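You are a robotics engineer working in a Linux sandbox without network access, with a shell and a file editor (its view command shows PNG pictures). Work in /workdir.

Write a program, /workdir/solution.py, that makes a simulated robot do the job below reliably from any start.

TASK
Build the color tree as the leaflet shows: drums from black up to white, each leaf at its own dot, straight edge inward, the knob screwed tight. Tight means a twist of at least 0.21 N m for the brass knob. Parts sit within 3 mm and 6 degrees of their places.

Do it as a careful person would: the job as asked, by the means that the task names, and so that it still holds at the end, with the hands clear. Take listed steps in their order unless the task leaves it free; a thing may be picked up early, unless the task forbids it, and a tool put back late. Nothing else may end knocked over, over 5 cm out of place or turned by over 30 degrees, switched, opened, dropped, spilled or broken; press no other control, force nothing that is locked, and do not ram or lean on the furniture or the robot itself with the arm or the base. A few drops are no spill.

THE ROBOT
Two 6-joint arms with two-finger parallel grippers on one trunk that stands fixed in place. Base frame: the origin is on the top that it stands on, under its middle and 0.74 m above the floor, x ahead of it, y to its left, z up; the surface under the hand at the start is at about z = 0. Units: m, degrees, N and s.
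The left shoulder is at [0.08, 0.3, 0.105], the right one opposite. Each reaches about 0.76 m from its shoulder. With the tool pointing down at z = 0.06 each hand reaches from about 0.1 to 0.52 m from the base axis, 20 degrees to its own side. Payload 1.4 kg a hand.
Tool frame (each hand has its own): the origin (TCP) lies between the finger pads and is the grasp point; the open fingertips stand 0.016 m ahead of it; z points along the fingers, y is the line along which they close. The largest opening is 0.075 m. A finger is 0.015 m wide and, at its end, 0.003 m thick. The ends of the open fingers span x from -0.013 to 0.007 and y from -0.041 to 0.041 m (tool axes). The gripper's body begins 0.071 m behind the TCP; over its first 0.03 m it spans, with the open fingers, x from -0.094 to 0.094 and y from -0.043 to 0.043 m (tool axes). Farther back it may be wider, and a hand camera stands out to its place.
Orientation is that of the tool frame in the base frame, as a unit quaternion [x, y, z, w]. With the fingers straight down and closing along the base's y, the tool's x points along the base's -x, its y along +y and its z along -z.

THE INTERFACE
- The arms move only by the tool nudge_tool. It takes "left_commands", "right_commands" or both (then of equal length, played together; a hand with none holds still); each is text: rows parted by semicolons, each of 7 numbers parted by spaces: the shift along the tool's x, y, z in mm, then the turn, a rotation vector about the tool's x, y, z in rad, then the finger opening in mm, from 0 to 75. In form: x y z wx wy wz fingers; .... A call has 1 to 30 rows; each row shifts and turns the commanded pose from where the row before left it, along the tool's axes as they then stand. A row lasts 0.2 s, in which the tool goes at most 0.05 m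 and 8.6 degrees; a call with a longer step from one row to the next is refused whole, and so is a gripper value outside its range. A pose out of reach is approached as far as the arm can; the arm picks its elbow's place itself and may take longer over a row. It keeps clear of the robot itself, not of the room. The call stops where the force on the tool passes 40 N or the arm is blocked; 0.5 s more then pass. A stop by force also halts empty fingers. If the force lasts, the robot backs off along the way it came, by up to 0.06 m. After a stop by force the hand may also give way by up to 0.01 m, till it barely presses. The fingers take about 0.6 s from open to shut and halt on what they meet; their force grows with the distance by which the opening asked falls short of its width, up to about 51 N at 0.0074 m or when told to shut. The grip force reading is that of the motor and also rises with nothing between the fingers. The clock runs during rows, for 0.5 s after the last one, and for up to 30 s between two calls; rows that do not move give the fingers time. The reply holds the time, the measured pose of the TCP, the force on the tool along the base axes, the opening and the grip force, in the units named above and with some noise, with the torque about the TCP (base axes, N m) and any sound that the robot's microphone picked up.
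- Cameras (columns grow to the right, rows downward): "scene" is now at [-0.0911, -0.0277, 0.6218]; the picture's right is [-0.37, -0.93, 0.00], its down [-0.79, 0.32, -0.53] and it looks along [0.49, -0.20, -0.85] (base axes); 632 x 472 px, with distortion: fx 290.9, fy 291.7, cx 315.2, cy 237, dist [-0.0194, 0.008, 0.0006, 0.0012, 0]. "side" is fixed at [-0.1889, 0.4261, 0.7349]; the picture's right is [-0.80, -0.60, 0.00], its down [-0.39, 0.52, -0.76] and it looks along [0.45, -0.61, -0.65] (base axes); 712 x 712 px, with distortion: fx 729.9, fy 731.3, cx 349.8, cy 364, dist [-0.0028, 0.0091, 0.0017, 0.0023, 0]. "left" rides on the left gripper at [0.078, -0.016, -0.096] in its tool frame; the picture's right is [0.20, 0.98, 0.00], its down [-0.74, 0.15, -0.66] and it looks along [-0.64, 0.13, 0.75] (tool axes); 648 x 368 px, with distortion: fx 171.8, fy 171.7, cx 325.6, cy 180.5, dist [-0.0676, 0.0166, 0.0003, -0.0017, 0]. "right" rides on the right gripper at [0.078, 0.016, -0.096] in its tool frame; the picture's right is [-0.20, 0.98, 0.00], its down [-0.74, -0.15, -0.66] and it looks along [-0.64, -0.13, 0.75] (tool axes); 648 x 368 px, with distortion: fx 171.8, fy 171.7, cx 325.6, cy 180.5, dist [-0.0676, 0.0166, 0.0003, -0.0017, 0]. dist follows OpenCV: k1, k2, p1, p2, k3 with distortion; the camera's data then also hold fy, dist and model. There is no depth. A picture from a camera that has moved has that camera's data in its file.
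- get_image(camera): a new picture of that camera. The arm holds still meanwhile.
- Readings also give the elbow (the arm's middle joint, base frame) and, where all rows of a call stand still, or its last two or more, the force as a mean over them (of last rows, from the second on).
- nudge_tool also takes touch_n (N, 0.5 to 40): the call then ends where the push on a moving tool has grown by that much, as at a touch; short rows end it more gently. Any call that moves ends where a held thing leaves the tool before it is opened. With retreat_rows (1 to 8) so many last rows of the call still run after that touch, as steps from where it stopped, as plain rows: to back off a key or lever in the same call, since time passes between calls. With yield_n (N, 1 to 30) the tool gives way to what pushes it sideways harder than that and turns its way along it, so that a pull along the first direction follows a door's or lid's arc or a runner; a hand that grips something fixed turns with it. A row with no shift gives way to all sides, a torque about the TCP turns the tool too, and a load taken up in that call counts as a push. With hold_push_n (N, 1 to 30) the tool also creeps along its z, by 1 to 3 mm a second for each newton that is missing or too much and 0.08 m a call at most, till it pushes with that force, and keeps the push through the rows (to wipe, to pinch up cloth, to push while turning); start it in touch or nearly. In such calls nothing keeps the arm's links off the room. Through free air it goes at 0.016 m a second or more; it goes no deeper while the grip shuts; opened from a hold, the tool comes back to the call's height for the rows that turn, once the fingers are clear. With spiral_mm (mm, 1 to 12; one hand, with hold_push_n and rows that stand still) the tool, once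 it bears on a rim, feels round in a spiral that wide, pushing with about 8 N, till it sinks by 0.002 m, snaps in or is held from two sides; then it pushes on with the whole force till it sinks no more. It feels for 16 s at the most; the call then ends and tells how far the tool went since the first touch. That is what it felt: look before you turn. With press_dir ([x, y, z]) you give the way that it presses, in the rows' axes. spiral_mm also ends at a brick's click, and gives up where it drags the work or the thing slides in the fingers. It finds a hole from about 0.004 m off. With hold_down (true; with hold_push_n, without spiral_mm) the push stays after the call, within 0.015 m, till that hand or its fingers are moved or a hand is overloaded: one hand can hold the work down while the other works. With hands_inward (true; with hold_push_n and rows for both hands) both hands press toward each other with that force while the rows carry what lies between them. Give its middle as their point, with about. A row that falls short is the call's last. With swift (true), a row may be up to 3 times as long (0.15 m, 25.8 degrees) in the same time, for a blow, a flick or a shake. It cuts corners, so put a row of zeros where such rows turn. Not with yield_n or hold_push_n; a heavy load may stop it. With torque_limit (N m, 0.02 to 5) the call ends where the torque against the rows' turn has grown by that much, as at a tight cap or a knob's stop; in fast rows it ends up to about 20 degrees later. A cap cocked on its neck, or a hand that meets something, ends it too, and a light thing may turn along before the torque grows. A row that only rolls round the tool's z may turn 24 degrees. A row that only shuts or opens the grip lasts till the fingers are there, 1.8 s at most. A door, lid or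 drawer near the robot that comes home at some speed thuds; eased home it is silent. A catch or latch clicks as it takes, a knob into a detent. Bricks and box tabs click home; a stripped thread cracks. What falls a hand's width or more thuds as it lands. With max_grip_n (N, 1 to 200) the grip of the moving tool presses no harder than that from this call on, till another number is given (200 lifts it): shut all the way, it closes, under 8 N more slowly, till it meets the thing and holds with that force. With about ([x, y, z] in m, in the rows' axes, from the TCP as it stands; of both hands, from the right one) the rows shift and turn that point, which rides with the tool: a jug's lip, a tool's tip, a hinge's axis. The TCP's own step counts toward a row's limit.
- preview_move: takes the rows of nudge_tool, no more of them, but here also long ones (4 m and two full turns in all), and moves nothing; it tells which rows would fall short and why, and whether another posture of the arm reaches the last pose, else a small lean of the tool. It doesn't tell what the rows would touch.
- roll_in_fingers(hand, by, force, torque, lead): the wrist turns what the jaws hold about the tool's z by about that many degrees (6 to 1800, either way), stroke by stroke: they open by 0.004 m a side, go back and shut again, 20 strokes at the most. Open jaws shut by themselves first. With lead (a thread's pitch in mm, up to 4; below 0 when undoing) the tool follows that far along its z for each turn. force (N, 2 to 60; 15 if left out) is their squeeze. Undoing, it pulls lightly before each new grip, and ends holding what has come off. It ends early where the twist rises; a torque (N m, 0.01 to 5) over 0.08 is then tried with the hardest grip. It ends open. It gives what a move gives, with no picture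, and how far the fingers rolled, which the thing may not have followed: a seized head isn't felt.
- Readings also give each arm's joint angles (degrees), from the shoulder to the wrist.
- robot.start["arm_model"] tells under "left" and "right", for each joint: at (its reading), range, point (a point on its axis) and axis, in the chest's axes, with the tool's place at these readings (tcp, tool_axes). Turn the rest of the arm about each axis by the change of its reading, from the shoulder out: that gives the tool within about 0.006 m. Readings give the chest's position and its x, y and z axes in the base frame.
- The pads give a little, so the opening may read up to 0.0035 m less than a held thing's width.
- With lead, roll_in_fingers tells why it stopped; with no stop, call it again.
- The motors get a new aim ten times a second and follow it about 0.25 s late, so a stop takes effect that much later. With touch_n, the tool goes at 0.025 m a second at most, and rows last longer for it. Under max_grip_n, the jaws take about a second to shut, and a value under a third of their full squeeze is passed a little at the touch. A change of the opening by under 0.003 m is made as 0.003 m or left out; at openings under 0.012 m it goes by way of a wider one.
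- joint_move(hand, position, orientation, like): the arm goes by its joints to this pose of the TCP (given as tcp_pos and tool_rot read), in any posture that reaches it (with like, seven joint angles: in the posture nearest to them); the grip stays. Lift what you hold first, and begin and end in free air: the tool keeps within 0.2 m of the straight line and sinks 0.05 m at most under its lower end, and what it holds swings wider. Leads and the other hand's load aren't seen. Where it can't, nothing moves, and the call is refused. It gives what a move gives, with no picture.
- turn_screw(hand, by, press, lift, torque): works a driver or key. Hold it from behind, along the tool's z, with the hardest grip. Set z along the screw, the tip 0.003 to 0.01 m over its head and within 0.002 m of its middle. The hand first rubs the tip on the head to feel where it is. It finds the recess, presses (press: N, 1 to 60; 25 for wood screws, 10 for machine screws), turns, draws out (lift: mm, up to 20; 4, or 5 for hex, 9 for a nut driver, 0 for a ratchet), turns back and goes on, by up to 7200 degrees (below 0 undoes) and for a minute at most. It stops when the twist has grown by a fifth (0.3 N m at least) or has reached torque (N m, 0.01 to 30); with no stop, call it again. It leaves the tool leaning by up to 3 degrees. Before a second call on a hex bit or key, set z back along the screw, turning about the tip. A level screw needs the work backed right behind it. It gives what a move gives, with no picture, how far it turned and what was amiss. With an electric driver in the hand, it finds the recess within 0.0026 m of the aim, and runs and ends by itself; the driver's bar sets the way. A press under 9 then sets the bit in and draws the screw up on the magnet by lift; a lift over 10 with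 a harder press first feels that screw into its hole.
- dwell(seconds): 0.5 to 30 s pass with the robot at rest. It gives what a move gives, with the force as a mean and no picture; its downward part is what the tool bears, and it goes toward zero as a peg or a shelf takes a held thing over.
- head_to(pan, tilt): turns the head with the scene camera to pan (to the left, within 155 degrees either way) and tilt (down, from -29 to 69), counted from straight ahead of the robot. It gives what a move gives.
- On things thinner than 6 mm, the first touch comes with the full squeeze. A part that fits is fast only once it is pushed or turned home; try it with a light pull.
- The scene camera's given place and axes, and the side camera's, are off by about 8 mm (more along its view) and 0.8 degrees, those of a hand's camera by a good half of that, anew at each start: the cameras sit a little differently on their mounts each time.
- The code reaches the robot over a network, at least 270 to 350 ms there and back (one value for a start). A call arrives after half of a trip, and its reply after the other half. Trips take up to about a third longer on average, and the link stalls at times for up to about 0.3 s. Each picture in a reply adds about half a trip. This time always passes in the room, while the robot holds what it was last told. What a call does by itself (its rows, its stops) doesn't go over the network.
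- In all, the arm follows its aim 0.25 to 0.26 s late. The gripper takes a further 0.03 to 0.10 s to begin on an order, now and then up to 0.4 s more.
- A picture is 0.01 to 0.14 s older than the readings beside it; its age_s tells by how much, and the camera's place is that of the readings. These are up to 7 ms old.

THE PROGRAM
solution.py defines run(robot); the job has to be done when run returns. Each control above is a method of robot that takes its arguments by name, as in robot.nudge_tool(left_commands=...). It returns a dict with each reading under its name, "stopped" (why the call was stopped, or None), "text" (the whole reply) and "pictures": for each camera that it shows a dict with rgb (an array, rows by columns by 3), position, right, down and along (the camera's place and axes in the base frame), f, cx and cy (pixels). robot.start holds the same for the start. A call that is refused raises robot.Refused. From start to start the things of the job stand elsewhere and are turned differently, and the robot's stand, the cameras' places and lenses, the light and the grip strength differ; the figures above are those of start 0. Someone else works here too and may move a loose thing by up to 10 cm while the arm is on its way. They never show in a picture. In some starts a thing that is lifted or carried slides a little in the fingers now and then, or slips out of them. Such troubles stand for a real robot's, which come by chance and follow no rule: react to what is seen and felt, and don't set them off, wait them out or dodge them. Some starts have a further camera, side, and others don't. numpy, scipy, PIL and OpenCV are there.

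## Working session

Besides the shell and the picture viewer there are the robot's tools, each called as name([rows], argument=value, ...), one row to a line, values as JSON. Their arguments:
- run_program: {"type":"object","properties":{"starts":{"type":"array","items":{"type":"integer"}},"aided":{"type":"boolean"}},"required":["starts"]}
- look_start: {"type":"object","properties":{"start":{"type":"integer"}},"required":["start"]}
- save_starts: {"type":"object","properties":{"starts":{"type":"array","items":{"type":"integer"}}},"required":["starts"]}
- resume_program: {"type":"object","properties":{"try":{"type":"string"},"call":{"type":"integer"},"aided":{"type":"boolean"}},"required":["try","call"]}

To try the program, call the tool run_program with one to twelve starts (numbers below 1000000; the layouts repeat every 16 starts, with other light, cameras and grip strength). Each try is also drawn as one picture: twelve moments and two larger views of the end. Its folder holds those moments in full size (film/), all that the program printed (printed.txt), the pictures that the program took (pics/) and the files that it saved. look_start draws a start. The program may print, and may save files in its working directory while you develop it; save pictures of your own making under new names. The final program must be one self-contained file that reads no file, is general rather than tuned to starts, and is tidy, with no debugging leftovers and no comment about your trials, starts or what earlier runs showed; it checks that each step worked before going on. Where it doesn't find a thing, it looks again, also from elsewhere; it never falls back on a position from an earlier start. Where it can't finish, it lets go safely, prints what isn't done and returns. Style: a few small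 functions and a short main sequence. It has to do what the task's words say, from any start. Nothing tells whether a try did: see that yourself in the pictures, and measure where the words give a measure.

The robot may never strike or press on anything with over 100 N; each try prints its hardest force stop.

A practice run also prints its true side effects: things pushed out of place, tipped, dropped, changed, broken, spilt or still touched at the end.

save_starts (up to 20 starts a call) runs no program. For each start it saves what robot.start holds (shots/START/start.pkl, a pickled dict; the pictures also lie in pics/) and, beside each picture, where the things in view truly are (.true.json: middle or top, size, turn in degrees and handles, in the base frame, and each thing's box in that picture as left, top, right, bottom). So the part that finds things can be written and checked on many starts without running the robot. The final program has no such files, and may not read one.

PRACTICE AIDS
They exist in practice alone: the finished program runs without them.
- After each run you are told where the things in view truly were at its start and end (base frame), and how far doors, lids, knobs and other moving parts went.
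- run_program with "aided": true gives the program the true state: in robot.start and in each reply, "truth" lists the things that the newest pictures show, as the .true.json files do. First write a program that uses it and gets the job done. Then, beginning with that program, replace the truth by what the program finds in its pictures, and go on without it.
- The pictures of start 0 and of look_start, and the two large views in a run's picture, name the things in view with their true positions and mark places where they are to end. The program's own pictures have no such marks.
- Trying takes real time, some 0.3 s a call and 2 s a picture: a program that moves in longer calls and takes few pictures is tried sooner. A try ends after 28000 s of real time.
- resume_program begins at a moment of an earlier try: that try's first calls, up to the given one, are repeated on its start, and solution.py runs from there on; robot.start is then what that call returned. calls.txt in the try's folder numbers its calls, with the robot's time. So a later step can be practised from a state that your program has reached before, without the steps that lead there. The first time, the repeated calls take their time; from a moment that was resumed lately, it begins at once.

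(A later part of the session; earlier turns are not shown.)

```bash
cd /workdir && cat src/a_geom.py src/b_arm.py src/e_belief.py
```

```text
"""Builds the colour tree: drums, leaves, top disc and brass knob."""
import contextlib
import itertools

import cv2
import numpy as np
from scipy.optimize import linear_sum_assignment
from scipy.spatial.transform import Rotation

# ---------------------------------------------------------------- geometry

X, Y, Z = np.eye(3)
SLABS = np.array([X, Y, Z, (X + Y) / 2 ** .5, (X - Y) / 2 ** .5])


def pose(place=(0, 0, 0), turn=np.eye(3)):
    out = np.zeros(np.broadcast_shapes(np.shape(place)[:-1], turn.shape[:-2]) + (4, 4))
    out[..., :3, :3], out[..., :3, 3], out[..., 3, 3] = turn, place, 1
    return out


def turn(axis, degrees):
    angle = np.radians(degrees)[..., None, None]
    cross = np.array([[0, -axis[2], axis[1]], [axis[2], 0, -axis[0]], [-axis[1], axis[0], 0]])
    return np.eye(3) + np.sin(angle) * cross + (1 - np.cos(angle)) * (cross @ cross)


def flat(x, y, yaw=0.0, z=0.0):
    return pose(np.stack(np.broadcast_arrays(x, y, z), -1), turn(Z, yaw))


def motion(v):
    """The pose for a shift v[:3] and a rotation vector v[3:]."""
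    return pose(v[..., :3], Rotation.from_rotvec(v[..., 3:]).as_matrix())


def vector(t):
    return np.concatenate([t[..., :3, 3], Rotation.from_matrix(t[..., :3, :3]).as_rotvec()], -1)


def inv(t):
    return np.linalg.inv(t)


def apply(t, points):
    shift = t[..., :3, 3] if np.ndim(points) == 1 else t[..., None, :3, 3]
    return np.asarray(points) @ np.swapaxes(t[..., :3, :3], -1, -2) + shift


def place(t):
    return t[..., :3, 3]


def bearing(v):
    return np.degrees(np.arctan2(v[..., 1], v[..., 0]))


def yaw(t):
    return bearing(t[..., :3, 0])


def tilt(t):
    return np.degrees(np.arccos(np.clip(t[..., 2, 2], -1, 1)))


def wrap(degrees):
    return (degrees + 180) % 360 - 180


def length(v):
    return np.linalg.norm(v, axis=-1)


def unit(v):
    return v / (length(v)[..., None] + 1e-12)


def grid(*ranges):
    """All combinations of the ranges' values, one array for each range."""
    return [values.ravel() for values in np.meshgrid(*ranges, indexing="ij")]


def raised(t, height):
    return pose(np.multiply.outer(height, Z)) @ t


def backed(t, way):
    return t @ pose(-way * Z)


def spread(mm, degrees):
    """A pose covariance from standard deviations along and about the three axes."""
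    return np.diag(np.r_[np.ones(3) * mm / 1000, np.radians(np.ones(3) * degrees)] ** 2) + 1e-14 * np.eye(6)


def block(low, high, frame=np.eye(4)):
    """A solid: the inverse of its middle's pose, and its half widths along the slab directions."""
    low, high = np.array(low, float), np.array(high, float)
    return inv(frame @ pose((low + high) / 2)), np.abs(SLABS) @ np.abs(high - low) / 2


def post(radius, low, high, frame=np.eye(4)):
    return inv(frame @ pose(Z * (low + high) / 2)), np.where(SLABS[:, 2], (high - low) / 2, radius)


def distance(points, solids):
    """How far each point lies outside the nearest solid."""
    nearest = np.full(points.shape[:-1], 1.0)
    for back, half in solids:
        outside = np.abs(apply(back, points) @ SLABS.T) - half
        level, upright = outside[..., [0, 1, 3, 4]].max(-1), outside[..., 2]
        gap = np.where((level > 0) & (upright > 0), np.hypot(level, upright), np.maximum(level, upright))
        nearest = np.minimum(nearest, gap)
    return nearest


def shadowed(eye, points, solids, centres=np.zeros((0, 3)), radii=0):
    """Which points are hidden from the eye by one of the solids or balls."""
    rays = points - eye
    share = np.clip(rays @ (centres - eye).T / (rays ** 2).sum(1)[:, None], 0, 1)
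    hidden = (length(eye + share[..., None] * rays[:, None] - centres) < radii).any(1)
    for back, half in solids:
        start = apply(back, points) @ SLABS.T
        ray = apply(back, eye) @ SLABS.T - start + 1e-12
        a, b = (-half - start) / ray, (half - start) / ray
        enter, leave = np.minimum(a, b).max(1), np.maximum(a, b).min(1)
        hidden |= (enter < 1) & (leave > np.maximum(enter, .01))
    return hidden


# ---------------------------------------------------------------- the arms' kinematics and bodies

SIDE = {"left": 1, "right": -1}
OTHER = {"left": "right", "right": "left"}
LIMITS = np.array([[-148, 173], [-88, 118], [20, 175], [-88, 88], [8, 172], [-118, 118]], float)
UPPER_ARM, FOREARM, WRIST, TCP = .264, np.array([.245, .06]), .0739, np.array([.044, 0, .1664])
LINK_BALLS = {0: [(0, 0, -60, 56), (5, 0, 0, 56)],
              1: [(0, 0, 55, 38), (0, 0, 110, 38), (0, 0, 160, 48), (0, 0, 210, 56)],
              2: [(0, 0, 0, 60), (-45, 0, 40, 56)] + [(-60, 0, z, 38) for z in (100, 150, 200)],
              3: [(0, 0, 0, 46), (0, 0, 40, 46)],
              4: [(0, 0, 0, 46), (0, 0, 40, 40)]}
HAND_BALLS = [(x, y, -88, 29) for x in (-18, -66) for y in (-22, 22)] + [(25, 0, -112, 20), (55, 0, -110, 18)]
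FINGER_BALLS = [(3, 2, 12, 4), (-5, 2, 12, 4), (1, 3, 1, 6), (-13, 2, 1, 6), (-2, 6, -16, 10), (-22, 4, -16, 10),
                (-9, 11, -42, 18), (-42, 8, -46, 17)]
NO_BALLS = np.zeros((0, 4))
HEAD_POLE = [post(.055, 0, .11), post(.03, 0, .7, pose(.08 * Z, turn(Y, -14)))]
STANDS = HEAD_POLE + [solid for y in (.3, -.3) for solid in (block((.005, y - .115, 0), (.125, y + .115, .058)),
                                                             post(.06, 0, .145, pose((.06, y, 0))))]


def arm_base(side):
    return np.array([.06, .3 * SIDE[side], .105])


def tool(spot, heading, lean):
    """A tool pose with level jaws whose fingers lean from straight down toward the heading."""
    return pose(spot, turn(Z, heading) @ turn(Y, 180 - lean))


def links(side, q):
    """The frames of the six joints, each after its turn, and of the tool."""
    s, q = SIDE[side], np.moveaxis(q, -1, 0)
    steps = [pose(arm_base(side), turn(Z, -s * q[0])), pose(.02 * X, turn(Y, q[1])),
             pose(UPPER_ARM * Z, turn(Y, q[2])), pose((-FOREARM[1], 0, FOREARM[0]), turn(Y, q[3])),
             pose(WRIST * Z, turn(X, s * (90 - q[4]))), pose(turn=turn(Z, -s * q[5])), pose(TCP)]
    frames = [steps[0]]
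    for step in steps[1:]:
        frames.append(frames[-1] @ step)
    return frames


def joints(side, t):
    """The joint angles for tool poses; out of reach, the elbow's angle falls below its range."""
    s, x, z = SIDE[side], t[..., :3, 0], t[..., :3, 2]
    wrist = apply(t, -TCP) - arm_base(side)
    out = unit(wrist * [1, 1, 0])
    pitch = np.arctan2((z * out).sum(-1), z[..., 2]) % (2 * np.pi)
    ahead = (wrist * out).sum(-1) - .02 - WRIST * np.sin(pitch)
    above = wrist[..., 2] - WRIST * np.cos(pitch)
    fore = length(FOREARM)
    cosine = (ahead ** 2 + above ** 2 - UPPER_ARM ** 2 - fore ** 2) / (2 * UPPER_ARM * fore)
    bend = np.arccos(np.clip(cosine, -1, 1))
    shoulder = np.arctan2(ahead, above) - np.arctan2(fore * np.sin(bend), UPPER_ARM + fore * np.cos(bend))
    elbow = bend + np.arctan2(FOREARM[1], FOREARM[0]) - np.maximum(cosine - 1, 0)
    hinge = out * np.cos(pitch)[..., None] - Z * np.sin(pitch)[..., None]
    roll = np.arctan2((x * np.cross(z, hinge)).sum(-1), (x * hinge).sum(-1))
    swing = np.arcsin(np.clip((z * np.cross(Z, out)).sum(-1), -1, 1))
    return np.degrees(np.stack([-s * np.radians(bearing(out)), shoulder, elbow, pitch - shoulder - elbow,
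                                np.pi / 2 + s * swing, -s * roll], -1))


def slack(q):
    """Degrees left to the nearest joint limit."""
    return np.minimum(q - LIMITS[:, 0], LIMITS[:, 1] - q).min(-1)


def torques(side, frames, spot, force):
    """The torque (N m) of a force at a spot on each joint, in the sense of its angle."""
    axes = (-SIDE[side] * Z, Y, Y, Y, -SIDE[side] * X, -SIDE[side] * Z)
    return np.stack([(np.cross(spot - place(frame), force) * (frame[..., :3, :3] @ axis)).sum(-1)
                     for frame, axis in zip(frames, axes)], -1)


def weight_torques(side, q):
    frames = links(side, q)
    spots = [place(frame) for frame in frames]
    masses = [(1, .8, (spots[1] + spots[2]) / 2), (2, 1, (spots[2] + spots[3]) / 2), (3, .4, spots[4]),
              (5, .9, apply(frames[5], .05 * Z))]
    return sum(torques(side, frames, spot, -9.8 * mass * Z) * (np.arange(6) <= link) for link, mass, spot in masses)


def body(side, q, opening, load=NO_BALLS):
    """The arm as balls (x, y, z, radius); load holds further balls in the tool frame."""
    fingers = [(x, sign * (y + opening / 2), z, r) for x, y, z, r in FINGER_BALLS for sign in (1, -1)]
    hand = np.array(HAND_BALLS + [(78, -16 * SIDE[side], -96, 19)] + fingers) / 1000
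    groups = {link: np.array(balls) / 1000 for link, balls in LINK_BALLS.items()} | {6: np.vstack([hand, load])}
    frames = links(side, q)
    centres = np.concatenate([apply(frames[link], balls[:, :3]) for link, balls in groups.items()], -2)
    return centres, np.concatenate([balls[:, 3] for balls in groups.values()])


# ---------------------------------------------------------------- what is known, and how well

def shifted(value, change):
    return value @ motion(change) if value.ndim == 2 else value + change


class Belief:
    """Named poses and offsets with one joint covariance: an extended Kalman filter."""

    def __init__(self):
        self.values, self.rows, self.cov = {}, {}, np.zeros((0, 0))

    def put(self, name, value, cov):
        if name not in self.rows:
            self.rows[name] = len(self.cov) + np.arange(len(cov))
            self.cov = np.pad(self.cov, (0, len(cov)))
        self.values[name] = value
        self.loosen(name, cov, keep=0)

    def loosen(self, name, cov, keep=1.0):
        rows = self.rows[name]
        self.cov[rows] *= np.reshape(keep, (-1, 1))
        self.cov[:, rows] *= keep
        self.cov[np.ix_(rows, rows)] += cov

    def slope(self, function):
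        """The pose that a function makes of the values, and its change with each of them."""
        used = set()
        base = function(lambda name: used.add(name) or self.values[name])
        slope = np.zeros((6, len(self.cov)))
        for name in used:
            varied = self.values | {name: shifted(self.values[name], 1e-6 * np.eye(len(self.rows[name])))}
            slope[:, self.rows[name]] = vector(inv(base) @ function(varied.get)).T / 1e-6
        return base, slope

    def doubt(self, function):
        slope = self.slope(function)[1]
        return slope @ self.cov @ slope.T

    def redefine(self, name, function):
        self.values[name], slope = self.slope(function)
        change = np.eye(len(self.cov))
        change[self.rows[name]] = slope
        self.cov = change @ self.cov @ change.T

    def observe(self, function, fit, noise):
        """Takes in a measurement of the function's pose."""
        before, change = self.values, np.zeros(len(self.cov))
        for _ in range(2):
            expected, slope = self.slope(function)
            share = self.cov @ slope.T @ inv(np.eye(6) + fit.information @ (slope @ self.cov @ slope.T + noise))
            change = share @ (fit.information @ (vector(inv(expected) @ fit.seen) + slope @ change) + fit.pull)
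            self.values = {name: shifted(value, change[self.rows[name]]) for name, value in before.items()}
        self.cov -= share @ fit.information @ slope @ self.cov
        self.cov = (self.cov + self.cov.T) / 2
```

```bash
cd /workdir && cat src/g_motion.py src/z_main.py
```

```text
# ---------------------------------------------------------------- moving an arm

DRIFT = spread(.7, .17)
FRICTION = np.array([.35, .7, -.7, .7, .45, .35])
SETTLE = np.array([2.2, -2, 1.7, -1.4, 1.15, -.9, .65, -.4, 0])[:, None] * FRICTION
STIFFNESS = np.radians([80, 80, 80, 10, 10, 10])
REST = np.array([-20, -40, 85, 70, 90, 0.])


def read_pose(reply, side):
    return pose(reply[side + "_tcp_pos"], Rotation.from_quat(reply[side + "_tool_rot"]).as_matrix())


def blend(a, b, shares):
    """Poses on the straight way from a to b."""
    turned = Rotation.from_rotvec(np.outer(shares, vector(inv(a) @ b)[3:])).as_matrix()
    return pose(place(a) + np.outer(shares, place(b) - place(a)), a[:3, :3] @ turned)


def paces(a, b, step):
    """Shares of the way between two poses, so that no row goes or turns too far."""
    v = vector(inv(a) @ b)
    count = int(max(length(v[:3]) / step, length(v[3:]) / min(.11, step * 6))) + 1
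    return np.arange(1, count + 1) / count


class Arm:
    """Angles are those of the motors; poses are true ones, as far as the belief knows the arm's errors."""

    def __init__(self, world, side):
        self.world, self.side, start = world, side, world.robot.start
        self.aim = self.read = read_pose(start, side)
        self.angles = joints(side, self.read)
        self.mount = inv(self.read) @ View(start["pictures"][side]).given
        self.opening = self.width = start[side + "_gripper_width"]
        self.calibrated_at = []
        world.belief.put(side + " errors", np.r_[np.zeros(7), .1, .05, .4, .5, 0],
                         np.diag(np.r_[[2] * 6, 0, .1, .1, .2, .3, 0]) ** 2)
        world.belief.put(side, np.eye(4), DRIFT)
        world.add(side + " eye", self.mount, spread(4, .45), side)

    @property
    def load(self):
        return next((name for name in KIT if self.world.parent.get(name) == self.side), None)

    @property
    def other(self):
        return self.world.arms[OTHER[self.side]]

    def bent(self, angles, get=None):
        errors = (get or self.world.belief.values.get)(self.side + " errors")
        return angles + errors[..., :6] + errors[..., 6:] * weight_torques(self.side, angles)

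    def tool(self, get=None):
        get = get or self.world.belief.values.get
        return links(self.side, self.bent(self.angles, get))[-1] @ get(self.side)

    def solve(self, poses):
        angles = joints(self.side, poses @ inv(self.world.belief.values[self.side]))
        return 2 * angles - self.bent(angles)

    def body(self, angles=None, opening=None, load=NO_BALLS):
        angles = self.angles if angles is None else angles
        return body(self.side, self.bent(angles), 1000 * (self.width if opening is None else opening), load)

    def mask(self, view):
        back = inv(self.world.belief.values[self.side + " eye"])
        view.cover(apply(back, PALM), 2)
        for sign in (1, -1):
            for part in ([FINGER_TIP, FINGER_BACK[:3], FINGER_PAD[:3]], [FINGER_BACK[2:], FINGER_PAD[2:], FINGER_ROOT]):
                view.cover(apply(back, finger(np.vstack(part), self.width, sign)), 2)

    def arrive(self, read):
        """Takes in a new reading; what was learnt about the last place fades with the way gone."""
        moved = vector(inv(self.read) @ read)
        keep = np.exp(-length(moved[:3]) / .1 - length(moved[3:]) / .5)
        belief = self.world.belief
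        belief.values[self.side] = motion(keep * vector(belief.values[self.side]))
        belief.loosen(self.side, (1 - keep ** 2) * DRIFT, keep)
        self.read, self.angles = read, joints(self.side, read)

    def hear(self, reply):
        """Takes in a reply; where the robot has shied from itself, the next plans keep farther off."""
        for side, arm in self.world.arms.items():
            arm.arrive(read_pose(reply, side))
            arm.width = reply[side + "_gripper_width"]
        debug_reply(self, reply)  #DBG
        barred = "out of reach" in reply["text"]
        if reply["stopped"] or barred:
            self.aim = self.read
        for arm in self.world.arms.values():
            if arm.load and arm.width < .0015:
                lost = arm.load
                self.world.lose(lost)
                raise Trouble("the %s slipped out of the fingers" % title(lost))
        if barred:
            self.world.wariness += np.clip(self.gap_to_robot(*self.body()), 0, .02)
            raise Trouble("the %s arm cannot get there" % self.side)

    def commands(self, poses):
        steps = vector(inv(np.concatenate([[self.aim], poses[:-1]])) @ poses) * [1000, 1000, 1000, 1, 1, 1]
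        rows = [" ".join(f"{v:.6f}" for v in (*step, min(1000 * self.opening, 75))) for step in steps]
        return {self.side + "_commands": ";".join(rows)}

    def play(self, path, **options):
        """Runs through motor angles, one set a row; tells whether it got to the end."""
        poses = links(self.side, np.clip(path, *LIMITS.T))[-1]
        for part in np.split(poses, range(30, len(poses), 30)):
            reply = self.world.robot.nudge_tool(**self.commands(part), **options)
            self.aim = part[-1]
            self.hear(reply)
            if reply["stopped"]:
                return False
        return True

    def line(self, goal, step=.015):
        target = links(self.side, self.solve(goal))[-1]
        return joints(self.side, blend(self.aim, target, paces(self.aim, target, step)))

    def finish(self, path, settle, trust=.008):
        """A fading wiggle at the end frees the joints from their friction, so the aim's own error shows."""
        done = self.play(np.vstack([path, path[-1] + SETTLE]) if settle else path)
        if done and settle and length(place(self.aim) - place(self.read)) < trust:
            self.aim = blend(self.aim, self.read, [.7])[0]
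        return done

    def go(self, goal, settle=True, step=.015):
        """Goes straight to a pose and tells how far from it the tool came to rest."""
        self.finish(self.line(goal, step), settle)
        return length(place(self.tool()) - place(goal))

    def reach(self, goal):
        """Makes sure that the tool has got to a pose that it has just gone to."""
        if length(place(self.tool()) - place(goal)) > .0025 and self.go(goal) > .005:
            raise Trouble("the %s hand is held up" % self.side)

    def straining(self, poses, force, spot=np.zeros(3)):
        """The motor angles at which the soft joints put a force on a spot of the tool that is at the poses."""
        angles = self.solve(poses)
        return angles + torques(self.side, links(self.side, angles), apply(poses, spot), force) / STIFFNESS

    def press(self, goal, force, spot=np.zeros(3), step=.004):
        target = links(self.side, self.straining(goal, force, spot))[-1]
        self.finish(joints(self.side, blend(self.aim, target, paces(self.aim, target, step))), True, trust=0)

    def grip(self, opening, force=200):
        self.opening = opening
        self.play([joints(self.side, self.aim)] * 4, max_grip_n=force)

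    def gap_to_robot(self, centres, radii, other=None):
        """The least gap of the arm's balls to the stands, its own upper arm and the other arm."""
        stout = radii + .012 * (radii > .025)
        gaps = [(distance(centres, STANDS) - stout)[..., 8:].min(-1), ball_gap(centres, stout, *self.other.body(other)),
                ball_gap(centres[..., 13:, :], stout[13:], centres[..., 2:5, :], radii[2:5])]
        return np.min(gaps, 0) - self.world.wariness

    def clearance(self, angles, opening=None, load=None, without=(), other=None, over_table=999):
        """The least gap of the arm and its load to the things, the table and the robot."""
        if load is None:
            load = carried(self.load, self.world.belief.values[self.load]) if self.load else NO_BALLS
        centres, radii = self.body(angles, opening, load)
        gaps = distance(centres, self.world.solids([*without, self.load]) + self.world.fences)
        gaps = np.minimum(gaps, np.where(np.arange(len(radii)) < over_table, centres[..., 2], 1))
        return np.minimum((gaps - radii)[..., 2:].min(-1), self.gap_to_robot(centres, radii, other))

    def ease(self, poses, opening, without=(), load=None):
        """How comfortable poses are while the other arm rests: 1 is easy, and below 0 they won't do."""
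        angles = self.solve(poses)
        score = np.minimum(slack(angles) - 2, 10) / 10
        fine = score > 0
        gaps = self.clearance(angles[fine], opening, load, without, other=REST, over_table=22)
        score[fine] = np.minimum(score[fine], (gaps - .004) / .02)
        return score

    def facing(self, spot):
        return bearing(spot - arm_base(self.side))

    def sweep(self, corners, step=.035):
        """Motor angles along straight stretches in joint space, with a halt at each corner."""
        path = []
        for a, b in zip(corners, corners[1:]):
            poses = links(self.side, np.linspace(a, b, 9))[-1]
            count = int(8 * np.max(np.linalg.norm(vector(inv(poses[:-1]) @ poses[1:]).reshape(8, 2, 3), axis=2)
                                   / [step, .125])) + 1
            path += [*np.linspace(a, b, count + 1)[1:], b]

    def route(self, goal):
        """The shortest clear way among a number that fold the arm more or less at both ends, or None."""
        ends = np.array([joints(self.side, self.aim), goal])
        folded = np.c_[ends[:, :1], np.tile(REST[1:], (2, 1))]
        share, scatter = self.world.chance.uniform(size=(2, 400, 2, 1))
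        vias = ends + share * (folded - ends) + scatter * self.world.chance.normal(0, 12, (400, 2, 6))
        ways = [ends] + [np.vstack([ends[0], via, goal]) for via in vias[slack(vias).min(1) > 2]]
        ways.sort(key=lambda way: length(np.diff(way, axis=0) * [1, 1, 1, .5, .5, .3]).sum())
        opening = max(self.opening, self.width)
        spots, gaps = place(links(self.side, ends)[-1]), self.clearance(ends, opening)
        for margin, way in itertools.product((.025, .01), ways):
            path = self.sweep(way, .02)
            away = length(place(links(self.side, path)[-1])[:, None] - spots)
            if (self.clearance(path, opening) > np.minimum((gaps - .003 + 8 * margin * away).min(1), margin)).all():
                return way

    def travel(self, goal, settle=True):
        """Goes through free air to a pose or to motor angles."""
        corners = self.route(self.solve(goal) if goal.ndim == 2 else goal)
        if corners is None:
            raise Trouble("no clear way for the %s arm" % self.side)
        if not self.finish(self.sweep(corners), settle, trust=.03):
            raise Trouble("the %s arm was stopped" % self.side)

    def may_approach(self, goal, way=.06):
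        """Asks the robot whether it would let the hand come to a pose along its fingers."""
        self.other.rest()
        corners = self.route(self.solve(backed(goal, way)))
        if corners is None:
            return False
        path = [np.linspace(a, b, 9)[1:] for a, b in zip(corners, corners[1:])] + [self.solve(goal) + SETTLE[:2]]
        poses = links(self.side, np.clip(np.vstack(path), *LIMITS.T))[-1]
        return "fall short" not in self.world.robot.preview_move(**self.commands(poses))["text"]

    def rest(self, swing=0):
        angles = REST + [swing, 0, 0, 0, 0, 0]
        if np.abs(self.angles - angles).max() > 4:
            self.travel(angles, settle=False)


def carried(name, local):
    balls = KIT[name].balls
    return np.c_[apply(local, balls[:, :3]), balls[:, 3]]


def ball_gap(centres, radii, others, other_radii):
    apart = length(centres[..., :, None, :] - others[..., None, :, :])
    return (apart - radii[:, None] - other_radii).min((-1, -2))


# ---------------------------------------------------------------- the job

FURNISHINGS = ["foot", "leaflet", *HOLDERS]


def back_off(world):
    """Opens each empty hand and draws it back from whatever it is near; a load is lifted off what it touches."""
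    for arm in sorted(world.arms.values(), key=lambda arm: bool(arm.load)):
        with contextlib.suppress(Trouble):
            if arm.load:
                balls = carried(arm.load, world.where(arm.load))
                if (distance(balls[:, :3], world.solids([arm.load])) < balls[:, 3]).any():
                    arm.go(raised(arm.tool(), .035), settle=False)
            elif arm.clearance(arm.angles) < .015:
                arm.grip(max(arm.opening, min(arm.width + .015, .075)))
                arm.go(backed(arm.tool(), .05), settle=False)


def persist(world, step, *arguments, needs=KIT):
    """Does a step; after trouble it backs off, looks for what is lost, and goes on from what then holds."""
    world.wariness = 0
    for tries_left in range(5, -1, -1):
        try:
            search(world, needs, views_nearest_first(world))
            return step(world, *arguments)
        except (Trouble, world.robot.Refused) as trouble:
            say("TROUBLE", str(trouble)[:90])  #DBG
            back_off(world)
            if not tries_left:
                raise Defeat(trouble)


def first_look(world):
    for arm in world.arms.values():
        arm.go(tool(place(arm.tool()) * [1, 1, 0] + .24 * Z, arm.facing(place(arm.tool())), 35), False, .03)
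    name_leaves(world, np.eye(len(HUES)))
    search(world, FURNISHINGS, scene_views(world))


def survey(world):
    persist(world, first_look, needs=[])
    for arm in world.arms.values():
        persist(world, calibrate, arm, needs=FURNISHINGS)
    persist(world, read_hues, needs=FURNISHINGS)
    persist(world, sort_drums)


def leaf_step(world):
    """Sets the next leaf, or turns the foot toward where it can be set."""
    hue, setter, angle = next_leaf(world)
    note("next", hue, setter.side, angle)  #DBG
    if angle:
        turn_foot(world, angle)
    else:
        plant(world, hue, setter)


def set_leaves(world):
    for _ in range(50):
        if not leaves_to_set(world):
            return
        persist(world, leaf_step)
    raise Defeat("the leaves do not all go in")


def clear_hands(world):
    for arm in world.arms.values():
        if arm.load:
            set_down(arm)
    for arm in world.arms.values():
        arm.rest()


def report(world):
    undone = ["the %s is not in its place" % title(name) for name in [*STACK, *HUES]
              if world.parent.get(name) != "foot" or name in HUES and misfit(world, name) > .003]
    undone += [] if world.tight else ["the knob is not tight"]
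    print("Not done: " + "; ".join(undone) if undone else "The colour tree is built.")


def run(robot):
    world = World(robot)
    try:
        survey(world)
        note("surveyed", debug_survey(world))  #DBG
        for drum in DRUMS:
            persist(world, stack, drum)
        set_leaves(world)
        persist(world, stack, "disc")
        persist(world, stack, "knob")
        persist(world, tighten)
    except Defeat as defeat:
        print("Giving up:", defeat)
    with contextlib.suppress(Defeat):
        persist(world, clear_hands, needs=[])
    debug_end(world)  #DBG
    report(world)
```

```bash
cd /workdir && cat src/i_rounds.py
```

```text
# ---------------------------------------------------------------- the drums, the disc and the knob

PINCH, SLANTS = np.array([0, 0, .013]), np.arange(-110, 111, 10)
THREAD_PITCH, TIGHT, KNOB_OPENING = .00125, .4, .045


def pinch(name, spot, heading, lean):
    """Tool poses that pinch a round part standing at the spot, the fingertips clear of what it stands on."""
    lowest = .002 + .003 * np.cos(np.radians(lean)) + .007 * np.abs(np.sin(np.radians(lean)))
    return raised(tool(spot, heading, lean), np.maximum(lowest, KIT[name].height / 2 - .002)) @ pose(-PINCH)


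def jaws_for(name):
    return min(2 * KIT[name].radius + .02, .075)


def pinch_ease(arm, name, spot, leans):
    """How easily an arm pinches a part on the table or the rod, by lean and by the heading's slant."""
    lean, slant = grid(leans, SLANTS)
    poses, without = pinch(name, spot, arm.facing(spot) + slant, lean), [name]
    ends = poses, backed(poses, .06)
    if spot[2] > FOOT_TOP:
        ends, without = (raised(poses, .02), raised(poses, -.025)), ["foot", *STACK]
    ease = np.min([arm.ease(end, jaws_for(name), without, NO_BALLS) for end in ends], 0)
    return np.where(ease > 0, ease * (1 - np.abs(slant) / 400), ease).reshape(len(leans), -1)


def ranked(world, spot, leans, scores_for):
    """The pinches with a score above 0 as (score, arm, heading, lean), the best first."""
    plans = [(score, arm, arm.facing(spot) + slant, lean) for arm in world.arms.values()
             for score, lean, slant in zip(scores_for(arm).ravel(), *grid(leans, SLANTS)) if score > 0]
    return sorted(plans, key=lambda plan: -plan[0])


def carrying_pinches(world, name, spot):
    """The pinches with which a part at the spot can go straight onto the rod."""
    leans, liking = np.arange(5, 46, 5), {"black": 40, "dark grey": 40}.get(name, 20)

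    def scores_for(arm):
        at_rod = pinch_ease(arm, name, apply(world.where("foot"), Z * ROD_TOP), leans).max(1, keepdims=True)
        ease = np.minimum(pinch_ease(arm, name, spot, leans), at_rod)
        return (ease > .15) * (ease + 1 - np.abs(leans[:, None] - liking) / 60)

    return ranked(world, spot, leans, scores_for)


def awkward_pinches(world, name, spot):
    """Any pinches for a part at the spot, also those so near the robot that it may not allow them."""
    leans = np.arange(-55, 46, 5)
    scores = {arm: pinch_ease(arm, name, spot, leans) for arm in world.arms.values()}
    with world.daring():
        for arm in scores:
            scores[arm] = (pinch_ease(arm, name, spot, leans) > 0) * (scores[arm] + 2 - np.abs(leans[:, None]) / 200)
    return ranked(world, spot, leans, scores.get)


def first_allowed(name, spot, pinches):
    for score, arm, heading, lean in pinches:
        arm.opening = jaws_for(name)
        if arm.may_approach(pinch(name, spot, heading, lean)):
            note("carry", name, score, arm.side, lean, heading)  #DBG
            return arm, heading, lean
        note("barred", name, score, arm.side, lean, heading)  #DBG


def doubt_drum(world, view, name):
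    """How much better than its own the outline of the next lighter drum fits, which differs in height."""
    where = world.where(name)
    doubt = 2 * (world.belief.doubt(world.between(view.camera + " eye", name)) + spread(1.5, .4))
    own, other = (view.fit(KIT[drum].outline(apply(inv(where), place(view.pose))), where, doubt).match
                  for drum in DRUMS[DRUMS.index(name):][:2])
    note("twin", name, own, other)  #DBG
    return other - own


def take_round(name, arm, heading, lean):
    world, doubt = arm.world, 0
    grip = lambda: pinch(name, place(world.where(name)), heading, lean)
    arm.travel(backed(grip(), .06))
    for way in (.025, 0):
        view = world.look(arm.side)
        if name in DRUMS[:-1]:
            doubt += doubt_drum(world, view, name)
        world.belief.loosen(name, spread([2, 2, 0], 0))
        world.expect(view, name, .2)
        arm.go(backed(grip(), way))
    if name in DRUMS[:-1]:
        lighter = DRUMS[DRUMS.index(name) + 1]
        if doubt > .06 + .5 * abs(world.shade[lighter] - world.shade[name]):
            world.swap(name, lighter)
            raise Trouble("two drums were mixed up")
    world.expect(world.look(arm.side), name, .12)
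    arm.reach(grip())
    arm.grip(0)
    note("grip", name, arm.width, mm(inv(grip()) @ arm.tool()))  #DBG
    if abs(arm.width - 2 * KIT[name].radius + .0015) > .003:
        world.forget(name)
        raise Trouble("the fingers missed the " + title(name))
    world.fasten(name, arm.side, spread([1.5, 1.5, .5], 1))
    world.sight(world.look(arm.side), name)
    arm.go(raised(backed(arm.tool(), .035), .02), settle=False)


def set_down(arm, suits=lambda spot: True):
    """Stands the part in the hand on the nearest free spot of the table that suits."""
    world, name = arm.world, arm.load
    spots = place(flat(*grid(np.arange(.14, .36, .03), np.arange(-.33, .34, .03))))
    spots = spots[distance(spots, world.solids([name])) > .05]
    opening = arm.width + .02
    for spot in spots[np.argsort(length(spots - place(arm.tool())))]:
        poses = holding(arm, spot + .001 * Z, arm.facing(spot) + np.array([0, 20, -20, 40, -40, 60, -60]))
        ease = np.minimum(arm.ease(poses, opening, [name], NO_BALLS), arm.ease(backed(poses, .04), opening))
        if ease.max() > .3 and suits(spot) and arm.may_approach(poses[ease.argmax()], .04):
            arm.travel(backed(poses[ease.argmax()], .04))
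            arm.go(poses[ease.argmax()])
            world.add(name, flat(*spot[:2], yaw(world.where(name))), spread([3, 3, .2], [.1, .1, 0]))
            arm.grip(opening)
            return arm.go(backed(arm.tool(), .06), settle=False)
    raise Trouble("no room to set down the " + title(name))


def fetch_round(world, name):
    """Takes a part so that it can go on the rod; from an awkward place it is first moved to an easier one."""
    for _ in range(3):
        spot = place(world.where(name))
        plan = first_allowed(name, spot, carrying_pinches(world, name, spot)[:12])
        if plan:
            return take_round(name, *plan)
        plan = first_allowed(name, spot, awkward_pinches(world, name, spot)[:80])
        say("aside", name, plan and (plan[0].side, round(plan[1]), plan[2]))  #DBG
        if not plan:
            break
        take_round(name, *plan)
        set_down(plan[0], lambda spot: any(other[0] > 1.3 for other in carrying_pinches(world, name, spot)))
        confirm(world, name)
    raise Trouble("no arm reaches the " + title(name))


def holding(arm, spot, heading):
    """The tool poses that hold the part in the hand upright with its underside at a spot."""
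    back = inv(arm.world.belief.values[arm.load])
    return pose(spot, turn(Z, heading - bearing(np.cross(back[:3, 1], Z)))) @ back


def on_axis(arm, height, heading):
    return holding(arm, apply(arm.world.where("foot"), Z * height), heading)


def height_on_rod(world, name):
    return place(world.between("foot", name)())[2]


def easy_headings(arm, poses_for):
    """The longest unbroken run of headings at which the arm works at the rod's tip with ease."""
    headings = arm.facing(place(arm.world.where("foot"))) + np.arange(-90, 91, 5)
    ease = np.min([arm.ease(raised(poses_for(headings), up), .045, ["foot", *STACK], NO_BALLS) for up in (0, .025)], 0)
    runs = [run[1:] for run in np.split(np.r_[0, headings], 1 + np.flatnonzero(ease < .3))]
    return max(runs, key=len)


def onto_rod(arm, heading):
    """Brings the hole of the part in the hand onto the tip of the rod."""
    world, name = arm.world, arm.load
    arm.travel(on_axis(arm, ROD_TOP + .025, heading))
    for attempt in range(4):
        world.belief.loosen(name, spread(2, 2))
        for height in (.006, .004):
            view = world.look(arm.side)
            world.expect(view, "foot")
            world.sight(view, name)
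            arm.go(on_axis(arm, ROD_TOP + height, heading))
        shift = pose(np.r_[world.chance.normal(size=2), 0] * .0007 * attempt)
        arm.press(shift @ on_axis(arm, ROD_TOP - .007, heading), -Z, PINCH, .003)
        note("onto", name, mm(world.between("foot", name)()))  #DBG
        if height_on_rod(world, name) < ROD_TOP - .003:
            return
        say("missed rod", name, mm(world.between("foot", name)()))  #DBG
        arm.go(on_axis(arm, ROD_TOP + .012, heading))
    raise Trouble("the %s does not go onto the rod" % title(name))


def holder_of(world, name):
    return world.arms.get(world.parent[name])


def thread(arm):
    """Threads the part in the hand onto the rod and lets it go as low as the hand can."""
    world, name = arm.world, arm.load
    headings = easy_headings(arm, lambda headings: on_axis(arm, ROD_TOP, headings))
    heading = headings.mean() if len(headings) else arm.facing(place(world.where("foot")))
    onto_rod(arm, heading)
    lowest = ROD_TOP - .065 / np.cos(np.radians(180 - tilt(arm.tool()))) - KIT[name].height / 2
    with contextlib.suppress(Trouble):
        arm.go(on_axis(arm, max(lowest, landing(name)) + .001, heading), settle=name == "knob", step=.008)
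    note("low", name, (place(arm.tool()) * 1000).round())  #DBG
    world.add(name, pose(Z * landing(name)), spread([.5, .5, 1], .5), "foot")
    arm.grip(2 * KIT[name].radius + .012)
    arm.go(raised(arm.tool(), ROD_TOP + .04 - place(arm.tool())[2]), settle=False)


def stack(world, name):
    """Brings a drum, the disc or the knob onto the rod."""
    if not world.parent[name]:
        fetch_round(world, name)
    if holder_of(world, name):
        thread(holder_of(world, name))
    confirm(world, name)


def plan_stroke(world, grip, angle):
    """The free arm, lean and first heading for the longest part of a turn about the rod, and that part."""
    plans = []
    for arm, lean in itertools.product(world.arms.values(), range(20, 46, 5)):
        easy = easy_headings(arm, lambda headings: grip(headings, lean))
        if len(easy) > 2 and not arm.load:
            part = np.clip(angle, -np.ptp(easy), np.ptp(easy))
            far = length(place(world.where("foot")) - arm_base(arm.side))
            score = abs(part) + .1 * np.ptp(easy) - .2 * lean - 200 * far
            plans.append((score, arm, lean, easy.mean() - part / 2, part))
    if not plans:
        raise Trouble("no arm can work at the rod's tip")
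    return max(plans, key=lambda plan: plan[0])[1:]


def twist(arm, grip, headings):
    """One stroke on the knob, and back with open fingers; tells whether the knob gave way all along."""
    world = arm.world
    arm.reach(grip(headings[0]))
    arm.grip(0)
    if abs(arm.width - 2 * KIT["knob"].radius + .0015) > .003:
        raise Trouble("the fingers missed the knob")
    path = arm.straining(grip(headings), -1.5 * Z, PINCH)
    free = arm.play(np.vstack([path, path[-1:]]), torque_limit=TIGHT) or arm.width < .027
    reached = headings[0] + wrap(bearing(np.cross(arm.tool()[:3, 1], Z)) - headings[0])
    sunk = min(THREAD_PITCH * (headings[0] - reached) / 360, height_on_rod(world, "knob") - seat_height("knob"))
    world.belief.values["knob"] = raised(world.belief.values["knob"], -sunk)
    world.belief.loosen("knob", spread([0, 0, .2], 0))
    arm.press(grip(reached), 0 * Z)
    arm.grip(KNOB_OPENING)
    arm.finish(arm.solve(grip(np.linspace(reached, headings[0], 15))), True)
    note("twist", free, headings[0] - reached, height_on_rod(world, "knob") * 1000, mm(inv(grip(headings[0])) @ arm.tool()))  #DBG
    return free, headings[0] - reached


def tighten(world):
    """Turns the knob, grip after grip, till it holds against the twist twice running."""
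    knob_grip = lambda headings, lean: pinch("knob", place(world.where("knob")), headings, lean)
    arm, lean, heading, swing = plan_stroke(world, knob_grip, -90)
    grip, headings = lambda headings: knob_grip(headings, lean), np.linspace(heading, heading + swing, 19)
    say("tighten", arm.side, lean, heading, swing)  #DBG
    arm.other.rest()
    arm.opening = KNOB_OPENING
    arm.travel(raised(grip(heading), .03))
    world.expect(world.look(arm.side), "foot")
    arm.go(grip(heading))
    world.expect(world.look(arm.side), "foot")
    stops = 0
    for _ in range(int(-9 * 360 / swing)):
        before = yaw(world.where("foot"))
        free, turned = twist(arm, grip, headings)
        world.belief.loosen("foot", spread([.5, .5, 0], [0, 0, 5]))
        view = world.look(arm.side)
        world.expect(view, "foot")
        dragged = wrap(before - yaw(world.where("foot")))
        stops = 0 if free and dragged < 3 else stops + 1 if turned - dragged < 30 else 1
        note("stroke", _, free, turned, dragged, stops, view.truth.get("brass knob"))  #DBG
        if stops >= 2:
            say("tight", _, free, turned, dragged, height_on_rod(world, "knob") * 1000)  #DBG
            world.tight = True
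            return arm.go(raised(arm.tool(), .03), settle=False)
    raise Trouble("the knob does not get tight")
```

```bash
cd /workdir && cat src/j_leaves.py
```

```text
# ---------------------------------------------------------------- the leaves

LEAF_OPENING, LEAN_IN = .028, 8
LOW_GRIP = tool((.011, 0, .036), 0, 120)


def top_grip(lean):
    return tool((.016, 0, .118), 0, lean)


def outer_grip(hue):
    """The grip on a leaf's stepped side, with no corner so deep in the jaws that it blocks them."""
    grip = tool((.052, 0, .073), 180, 52)
    return backed(grip, max(0, -apply(inv(grip), KIT[hue].corners)[:, 2].min() - .046))


def pinch_leaf(arm, hue):
    """Shuts the fingers on a leaf, which then lies in the middle plane of the jaws."""
    belief = arm.world.belief
    arm.grip(0)
    if not .0015 < arm.width < .006:
        raise Trouble("the fingers missed the %s leaf" % hue)
    arm.world.fasten(hue, arm.side, spread(0, 0))
    held = belief.values[hue]
    along, normal = unit(held[:3, 0] * [1, 0, 1]), np.sign(held[1, 1]) * Y
    belief.values[hue] = pose(place(held) * [1, 0, 1], np.c_[along, normal, np.cross(along, normal)])
    belief.loosen(hue, spread([1, .4, .7], [.3, .7, .3]), keep=np.array([1, 0, 1, 0, 1, 0]))


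def fetching_lean(arm, hue):
    """The lean at which an arm can draw a leaf out of its holder, or None."""
    for lean in (35, 45, 55, 65):
        grip = arm.world.where(hue) @ top_grip(lean)
        if arm.ease(np.array([grip, raised(grip, .035), backed(grip, .06)]), LEAF_OPENING, [hue]).min() > .1:
            return lean


def close_in(arm, hue, local, ways):
    """Comes to a grip on a leaf in steps, with a look before and after each, and shuts the fingers."""
    world = arm.world
    for way in [*ways, None]:
        view = world.look(arm.side)
        if world.parent[hue] in KIT:
            world.expect(view, world.parent[hue])
        else:
            world.sight(view, hue)
        if way is not None:
            arm.go(backed(world.where(hue) @ local, way))
    note("grip", hue, mm(inv(world.where(hue) @ local) @ arm.tool()))  #DBG
    arm.reach(world.where(hue) @ local)
    pinch_leaf(arm, hue)


def take_leaf(arm, hue, local):
    """Draws a leaf out of the slot in which it stands."""
    arm.other.rest()
    arm.opening = LEAF_OPENING
    arm.travel(arm.world.where(hue) @ local @ pose((.02, 0, -.065)))
    close_in(arm, hue, local, (.035, 0))
    arm.go(raised(arm.tool(), .035), settle=False, step=.008)
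    arm.go(pose(.02 * Z - .05 * unit(arm.tool()[:3, 2] * [1, 1, 0])) @ arm.tool(), settle=False)


def meeting_place(giver, hue, grip):
    """A pose of the leaf in free air at which the other hand can take it with a grip."""
    world, taker, uniform, count = giver.world, giver.other, giver.world.chance.uniform, 20000
    spots = np.c_[uniform(.12, .38, count), uniform(-.2, .2, count), uniform(.1, .34, count)]
    poses = tool(spots, uniform(-120, 120, count), uniform(10, 105, count)) @ inv(grip)
    held = inv(world.belief.values[hue])
    poses = poses[np.minimum(slack(giver.solve(poses @ held)), slack(taker.solve(poses @ grip))) > 12][:600]
    ease = np.min([giver.ease(poses @ held, 0), taker.ease(poses @ grip, 0, [hue], carried(hue, inv(grip))),
                   giver.ease(backed(poses @ held, .05), LEAF_OPENING, [hue], NO_BALLS),
                   taker.ease(backed(poses @ grip, .085), LEAF_OPENING, [hue], NO_BALLS)], 0)
    between = ball_gap(*giver.body(giver.solve(poses @ held)), *taker.body(taker.solve(poses @ grip), LEAF_OPENING))
    gaps = giver.clearance(giver.solve(poses @ held), other=REST)
    score = ease + 20 * np.minimum(gaps, .04) - 2 * place(poses @ grip)[:, 2] + 2 * place(poses @ grip)[:, 0]
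    fine = (ease > .3) & (between > .002)
    if not fine.any():
        raise Trouble("no place for the hands to meet")
    note("meeting", fine.sum(), ease[fine].max(), between[fine].min())  #DBG
    return poses[fine][score[fine].argmax()]


def resight(arm, hue):
    """Looks how the leaf lies in the hand now, for it may have slid."""
    arm.world.belief.loosen(hue, spread([2.5, 0, 2.5], [0, 2.5, 0]))
    for camera in ("scene", arm.side):
        arm.world.sight(arm.world.look(camera), hue, .2)


def hand_over(giver, hue, local):
    world, taker = giver.world, giver.other
    taker.rest()
    giver.travel(meeting_place(giver, hue, local) @ inv(world.belief.values[hue]))
    resight(giver, hue)
    taker.opening = LEAF_OPENING
    taker.travel(backed(world.where(hue) @ local, .085) @ pose(-.04 * SIDE[taker.side] * Y))
    world.belief.loosen(taker.side, spread(2, .3))
    close_in(taker, hue, local, (.085, .03, 0))
    giver.grip(LEAF_OPENING)
    giver.go(backed(giver.tool(), .05), settle=False)
    world.sight(world.look(giver.side), hue)
    giver.rest()


def over_slot(world, hue, out, up, lean=0, angle=0):
    """A leaf's pose off its place in the foot, leaning outward about the outer corner of its tab."""
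    corner = pose(TAB_OUTER * X)
    return (world.where("foot") @ flat(0, 0, angle) @ seat(hue) @ pose((out, 0, up))
            @ corner @ pose(turn=turn(Y, lean)) @ inv(corner))


def insert(arm, hue):
    """The tab's outer corner goes in first and feels for the slot's end; then the leaf is righted and sunk."""
    world = arm.world
    tool_at = lambda *where: over_slot(world, hue, *where) @ inv(world.belief.values[hue])
    corner = lambda: apply(inv(seat(hue)) @ world.between("foot", hue)(), TAB_OUTER * X) - TAB_OUTER * X

    def report(word):  #DBG
        corner = pose(TAB_OUTER * X)  #DBG
        note(word, hue, mm(inv(corner) @ inv(seat(hue)) @ world.between("foot", hue)() @ corner))  #DBG

    arm.other.rest()
    arm.travel(tool_at(.035, .045, LEAN_IN))
    resight(arm, hue)
    for out, up in ((.01, .028), (-.002, .020), (-.002, .020)):
        view = world.look(arm.side)
        world.expect(view, "foot")
        world.sight(view, hue)
        arm.go(tool_at(out, up, LEAN_IN))
    report("over")  #DBG
    tab, outward = apply(world.belief.values[hue], .03 * X), over_slot(world, hue, 0, 0)[:3, 0]
    arm.press(tool_at(-.002, .011, LEAN_IN), -.5 * Z, tab)
    report("corner")  #DBG
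    arm.press(tool_at(.002, .011, LEAN_IN), outward - .5 * Z, tab)
    report("slid")  #DBG
    out = np.clip(corner()[0] - .001, -.002, .006)
    arm.press(tool_at(out, .011), .5 * outward - 2 * Z, tab)
    report("upright")  #DBG
    arm.press(tool_at(out, 0), -3 * Z, tab)
    report("down")  #DBG
    if corner()[2] > .005:
        world.look(arm.side)  #DBG
        arm.go(tool_at(.01, .035, LEAN_IN))
        raise Trouble("the %s leaf missed its slot" % hue)
    arm.press(tool_at(out, min(corner()[2], 0)), 0 * Z, tab)
    report("eased")  #DBG
    world.add(hue, seat(hue), spread([1, .4, 2], [2.5, 3.5, .7]), "foot")
    arm.grip(.02)
    arm.go(backed(arm.tool(), .06), settle=False)
    view = world.look(arm.side)
    world.expect(view, "foot")
    note("set", hue, misfit(world, hue) * 1000, mm(inv(seat(hue)) @ world.belief.values[hue]), debug_leaf(view, hue))  #DBG


def gets_directly(arm, hue):
    """Whether an arm can get a leaf by its stepped side with no more than one handover."""
    world, holder = arm.world, holder_of(arm.world, hue)
    if holder:
        by_stepped_side = apply(inv(world.belief.values[hue]), -.1 * Z)[0] > .05
        return (holder is arm) == by_stepped_side
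    return world.parent[hue] == "foot" or fetching_lean(arm.other, hue)


def plant(world, hue, setter):
    """Brings a leaf into its slot; the arm that sets it has to hold it by its stepped side."""
    if world.parent[hue] == "foot":
        say("retake", hue, misfit(world, hue) * 1000)  #DBG
        world.retakes[hue] += 1
        take_leaf(setter, hue, outer_grip(hue))
    elif not holder_of(world, hue):
        arm = setter.other if fetching_lean(setter.other, hue) else setter
        take_leaf(arm, hue, top_grip(fetching_lean(arm, hue)))
    if not gets_directly(setter, hue):
        return hand_over(holder_of(world, hue), hue, LOW_GRIP)
    if not setter.load:
        hand_over(setter.other, hue, outer_grip(hue))
    insert(setter, hue)


def misfit(world, hue):
    """How far the middle of a leaf in the foot stands from its place, across the table."""
    middle = KIT[hue].corners.max(0) / 2
    return length((apply(world.belief.values[hue], middle) - apply(seat(hue), middle))[:2])


def leaves_to_set(world):
    """The leaves that are not yet in the foot or lean in it, in the leaflet's steps; one in a hand comes first."""
    due = lambda hue: world.parent[hue] != "foot" or misfit(world, hue) > .0022 and world.retakes[hue] < 2
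    steps = [[hue for hue in HUES if holder_of(world, hue)]] + [list(filter(due, step)) for step in LEAF_STEPS]
    return [step for step in steps if step]


# ---------------------------------------------------------------- turning the foot, so that a slot faces an arm

def setting_ease(arm, hue, angles):
    """How easily an arm sets a leaf once the foot is turned by each of the angles."""
    world, grip = arm.world, outer_grip(hue)
    seated = over_slot(world, hue, 0, 0, 0, angles) @ grip
    poses = seated, backed(seated, .06), over_slot(world, hue, .035, .045, LEAN_IN, angles) @ grip
    return np.min([arm.ease(poses, .02, [hue, *world.on("foot")], NO_BALLS) for poses in poses], 0)


def next_leaf(world):
    """The leaf to set next, the arm to set it, and the turn of the foot after which the most leaves can follow."""
    angles, steps, options = np.arange(-180, 180, 4), leaves_to_set(world), {}
    for hue in itertools.chain(*steps):
        eases = {arm: setting_ease(arm, hue, angles) for arm in world.arms.values()}
        eases = {arm: np.where(angles, np.minimum(np.roll(ease, 2), np.roll(ease, -2)).clip(None, ease), ease)
                 for arm, ease in eases.items()}
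        direct = {arm: ease for arm, ease in eases.items() if gets_directly(arm, hue)}
        options[hue] = {arm: ease for arm, ease in direct.items() if ease.max() > .3} or direct and eases
    score, going = -np.abs(angles) / 300, True
    best = {hue: np.max([*eases.values(), angles * 0], 0) for hue, eases in options.items()}
    for step in steps:
        score = score + going * sum((best[hue] > .15) * (1 + .3 * best[hue]) for hue in step)
        going = going & np.all([best[hue] > .15 for hue in step], 0)
    index = np.argmax(score + 99 * ((angles == 0) & (score > 1)))
    hue = max(steps[0], key=lambda hue: best[hue][index])
    if best[hue][index] <= .15:
        raise Trouble("no arm can set the %s leaf" % hue)
    return hue, max(options[hue], key=lambda arm: options[hue][arm][index]), angles[index]


def rod_grip(spot, heading, lean):
    return backed(tool(spot + Z * (ROD_TOP - .011), heading, lean), .01)


def turn_foot(world, angle, lift=.01):
    """Lifts the foot a little by the tip of its rod and turns it by the angle, or by a part of it."""
    arm, lean, heading, angle = plan_stroke(world, lambda *way: rod_grip(place(world.where("foot")), *way), angle)
    note("stroke", arm.side, lean, heading, angle, mm(world.where("foot")))  #DBG
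    grip = lambda: rod_grip(place(world.where("foot")), heading, lean)
    arm.other.rest()
    arm.opening = .03
    arm.travel(raised(grip(), .03))
    world.expect(world.look(arm.side), "foot")
    arm.go(grip())
    arm.reach(grip())
    arm.grip(0)
    if not .004 < arm.width < .011:
        raise Trouble("the fingers missed the rod")
    for _ in range(4):
        arm.press(raised(grip(), lift), world.weight * Z, .01 * Z)
        lacking = lift - place(arm.tool())[2] + place(grip())[2]
        note("lift", world.weight, (place(arm.tool()) - place(grip())) * 1000)  #DBG
        if abs(lacking) < .003:
            break
        world.weight = min(world.weight + 300 * lacking, 20)
    shares = np.linspace(0, 1, int(abs(angle) / 4) + 6)
    spots = place(blend(world.where("foot"), pose(world.home), shares)) + lift * Z
    arm.finish(arm.straining(rod_grip(spots, heading + angle * shares, lean), world.weight * Z, .01 * Z), True, trust=0)
    note("swung", (place(arm.tool()) - place(rod_grip(world.home, heading + angle, lean))) * 1000)  #DBG
    arm.press(rod_grip(world.home, heading + angle, lean), 0 * Z)
    spot = apply(arm.tool(), .01 * Z) * [1, 1, 0]
    world.belief.values["foot"] = flat(*spot[:2], yaw(world.where("foot")) + angle)
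    world.belief.loosen("foot", spread([4, 4, 0], [0, 0, 6]))
    for part in world.on("foot"):
        world.belief.loosen(part, spread([.3, .3, 0], [1.5, .5, 0]))
    arm.grip(.03)
    arm.go(raised(arm.tool(), .03), settle=False)
    view = world.look(arm.side)
    world.expect(view, "foot")
    note("turned", angle, world.weight, (place(world.where("foot")) - world.home) * 1000, yaw(world.where("foot")), view.truth.get("color tree foot"))  #DBG
```

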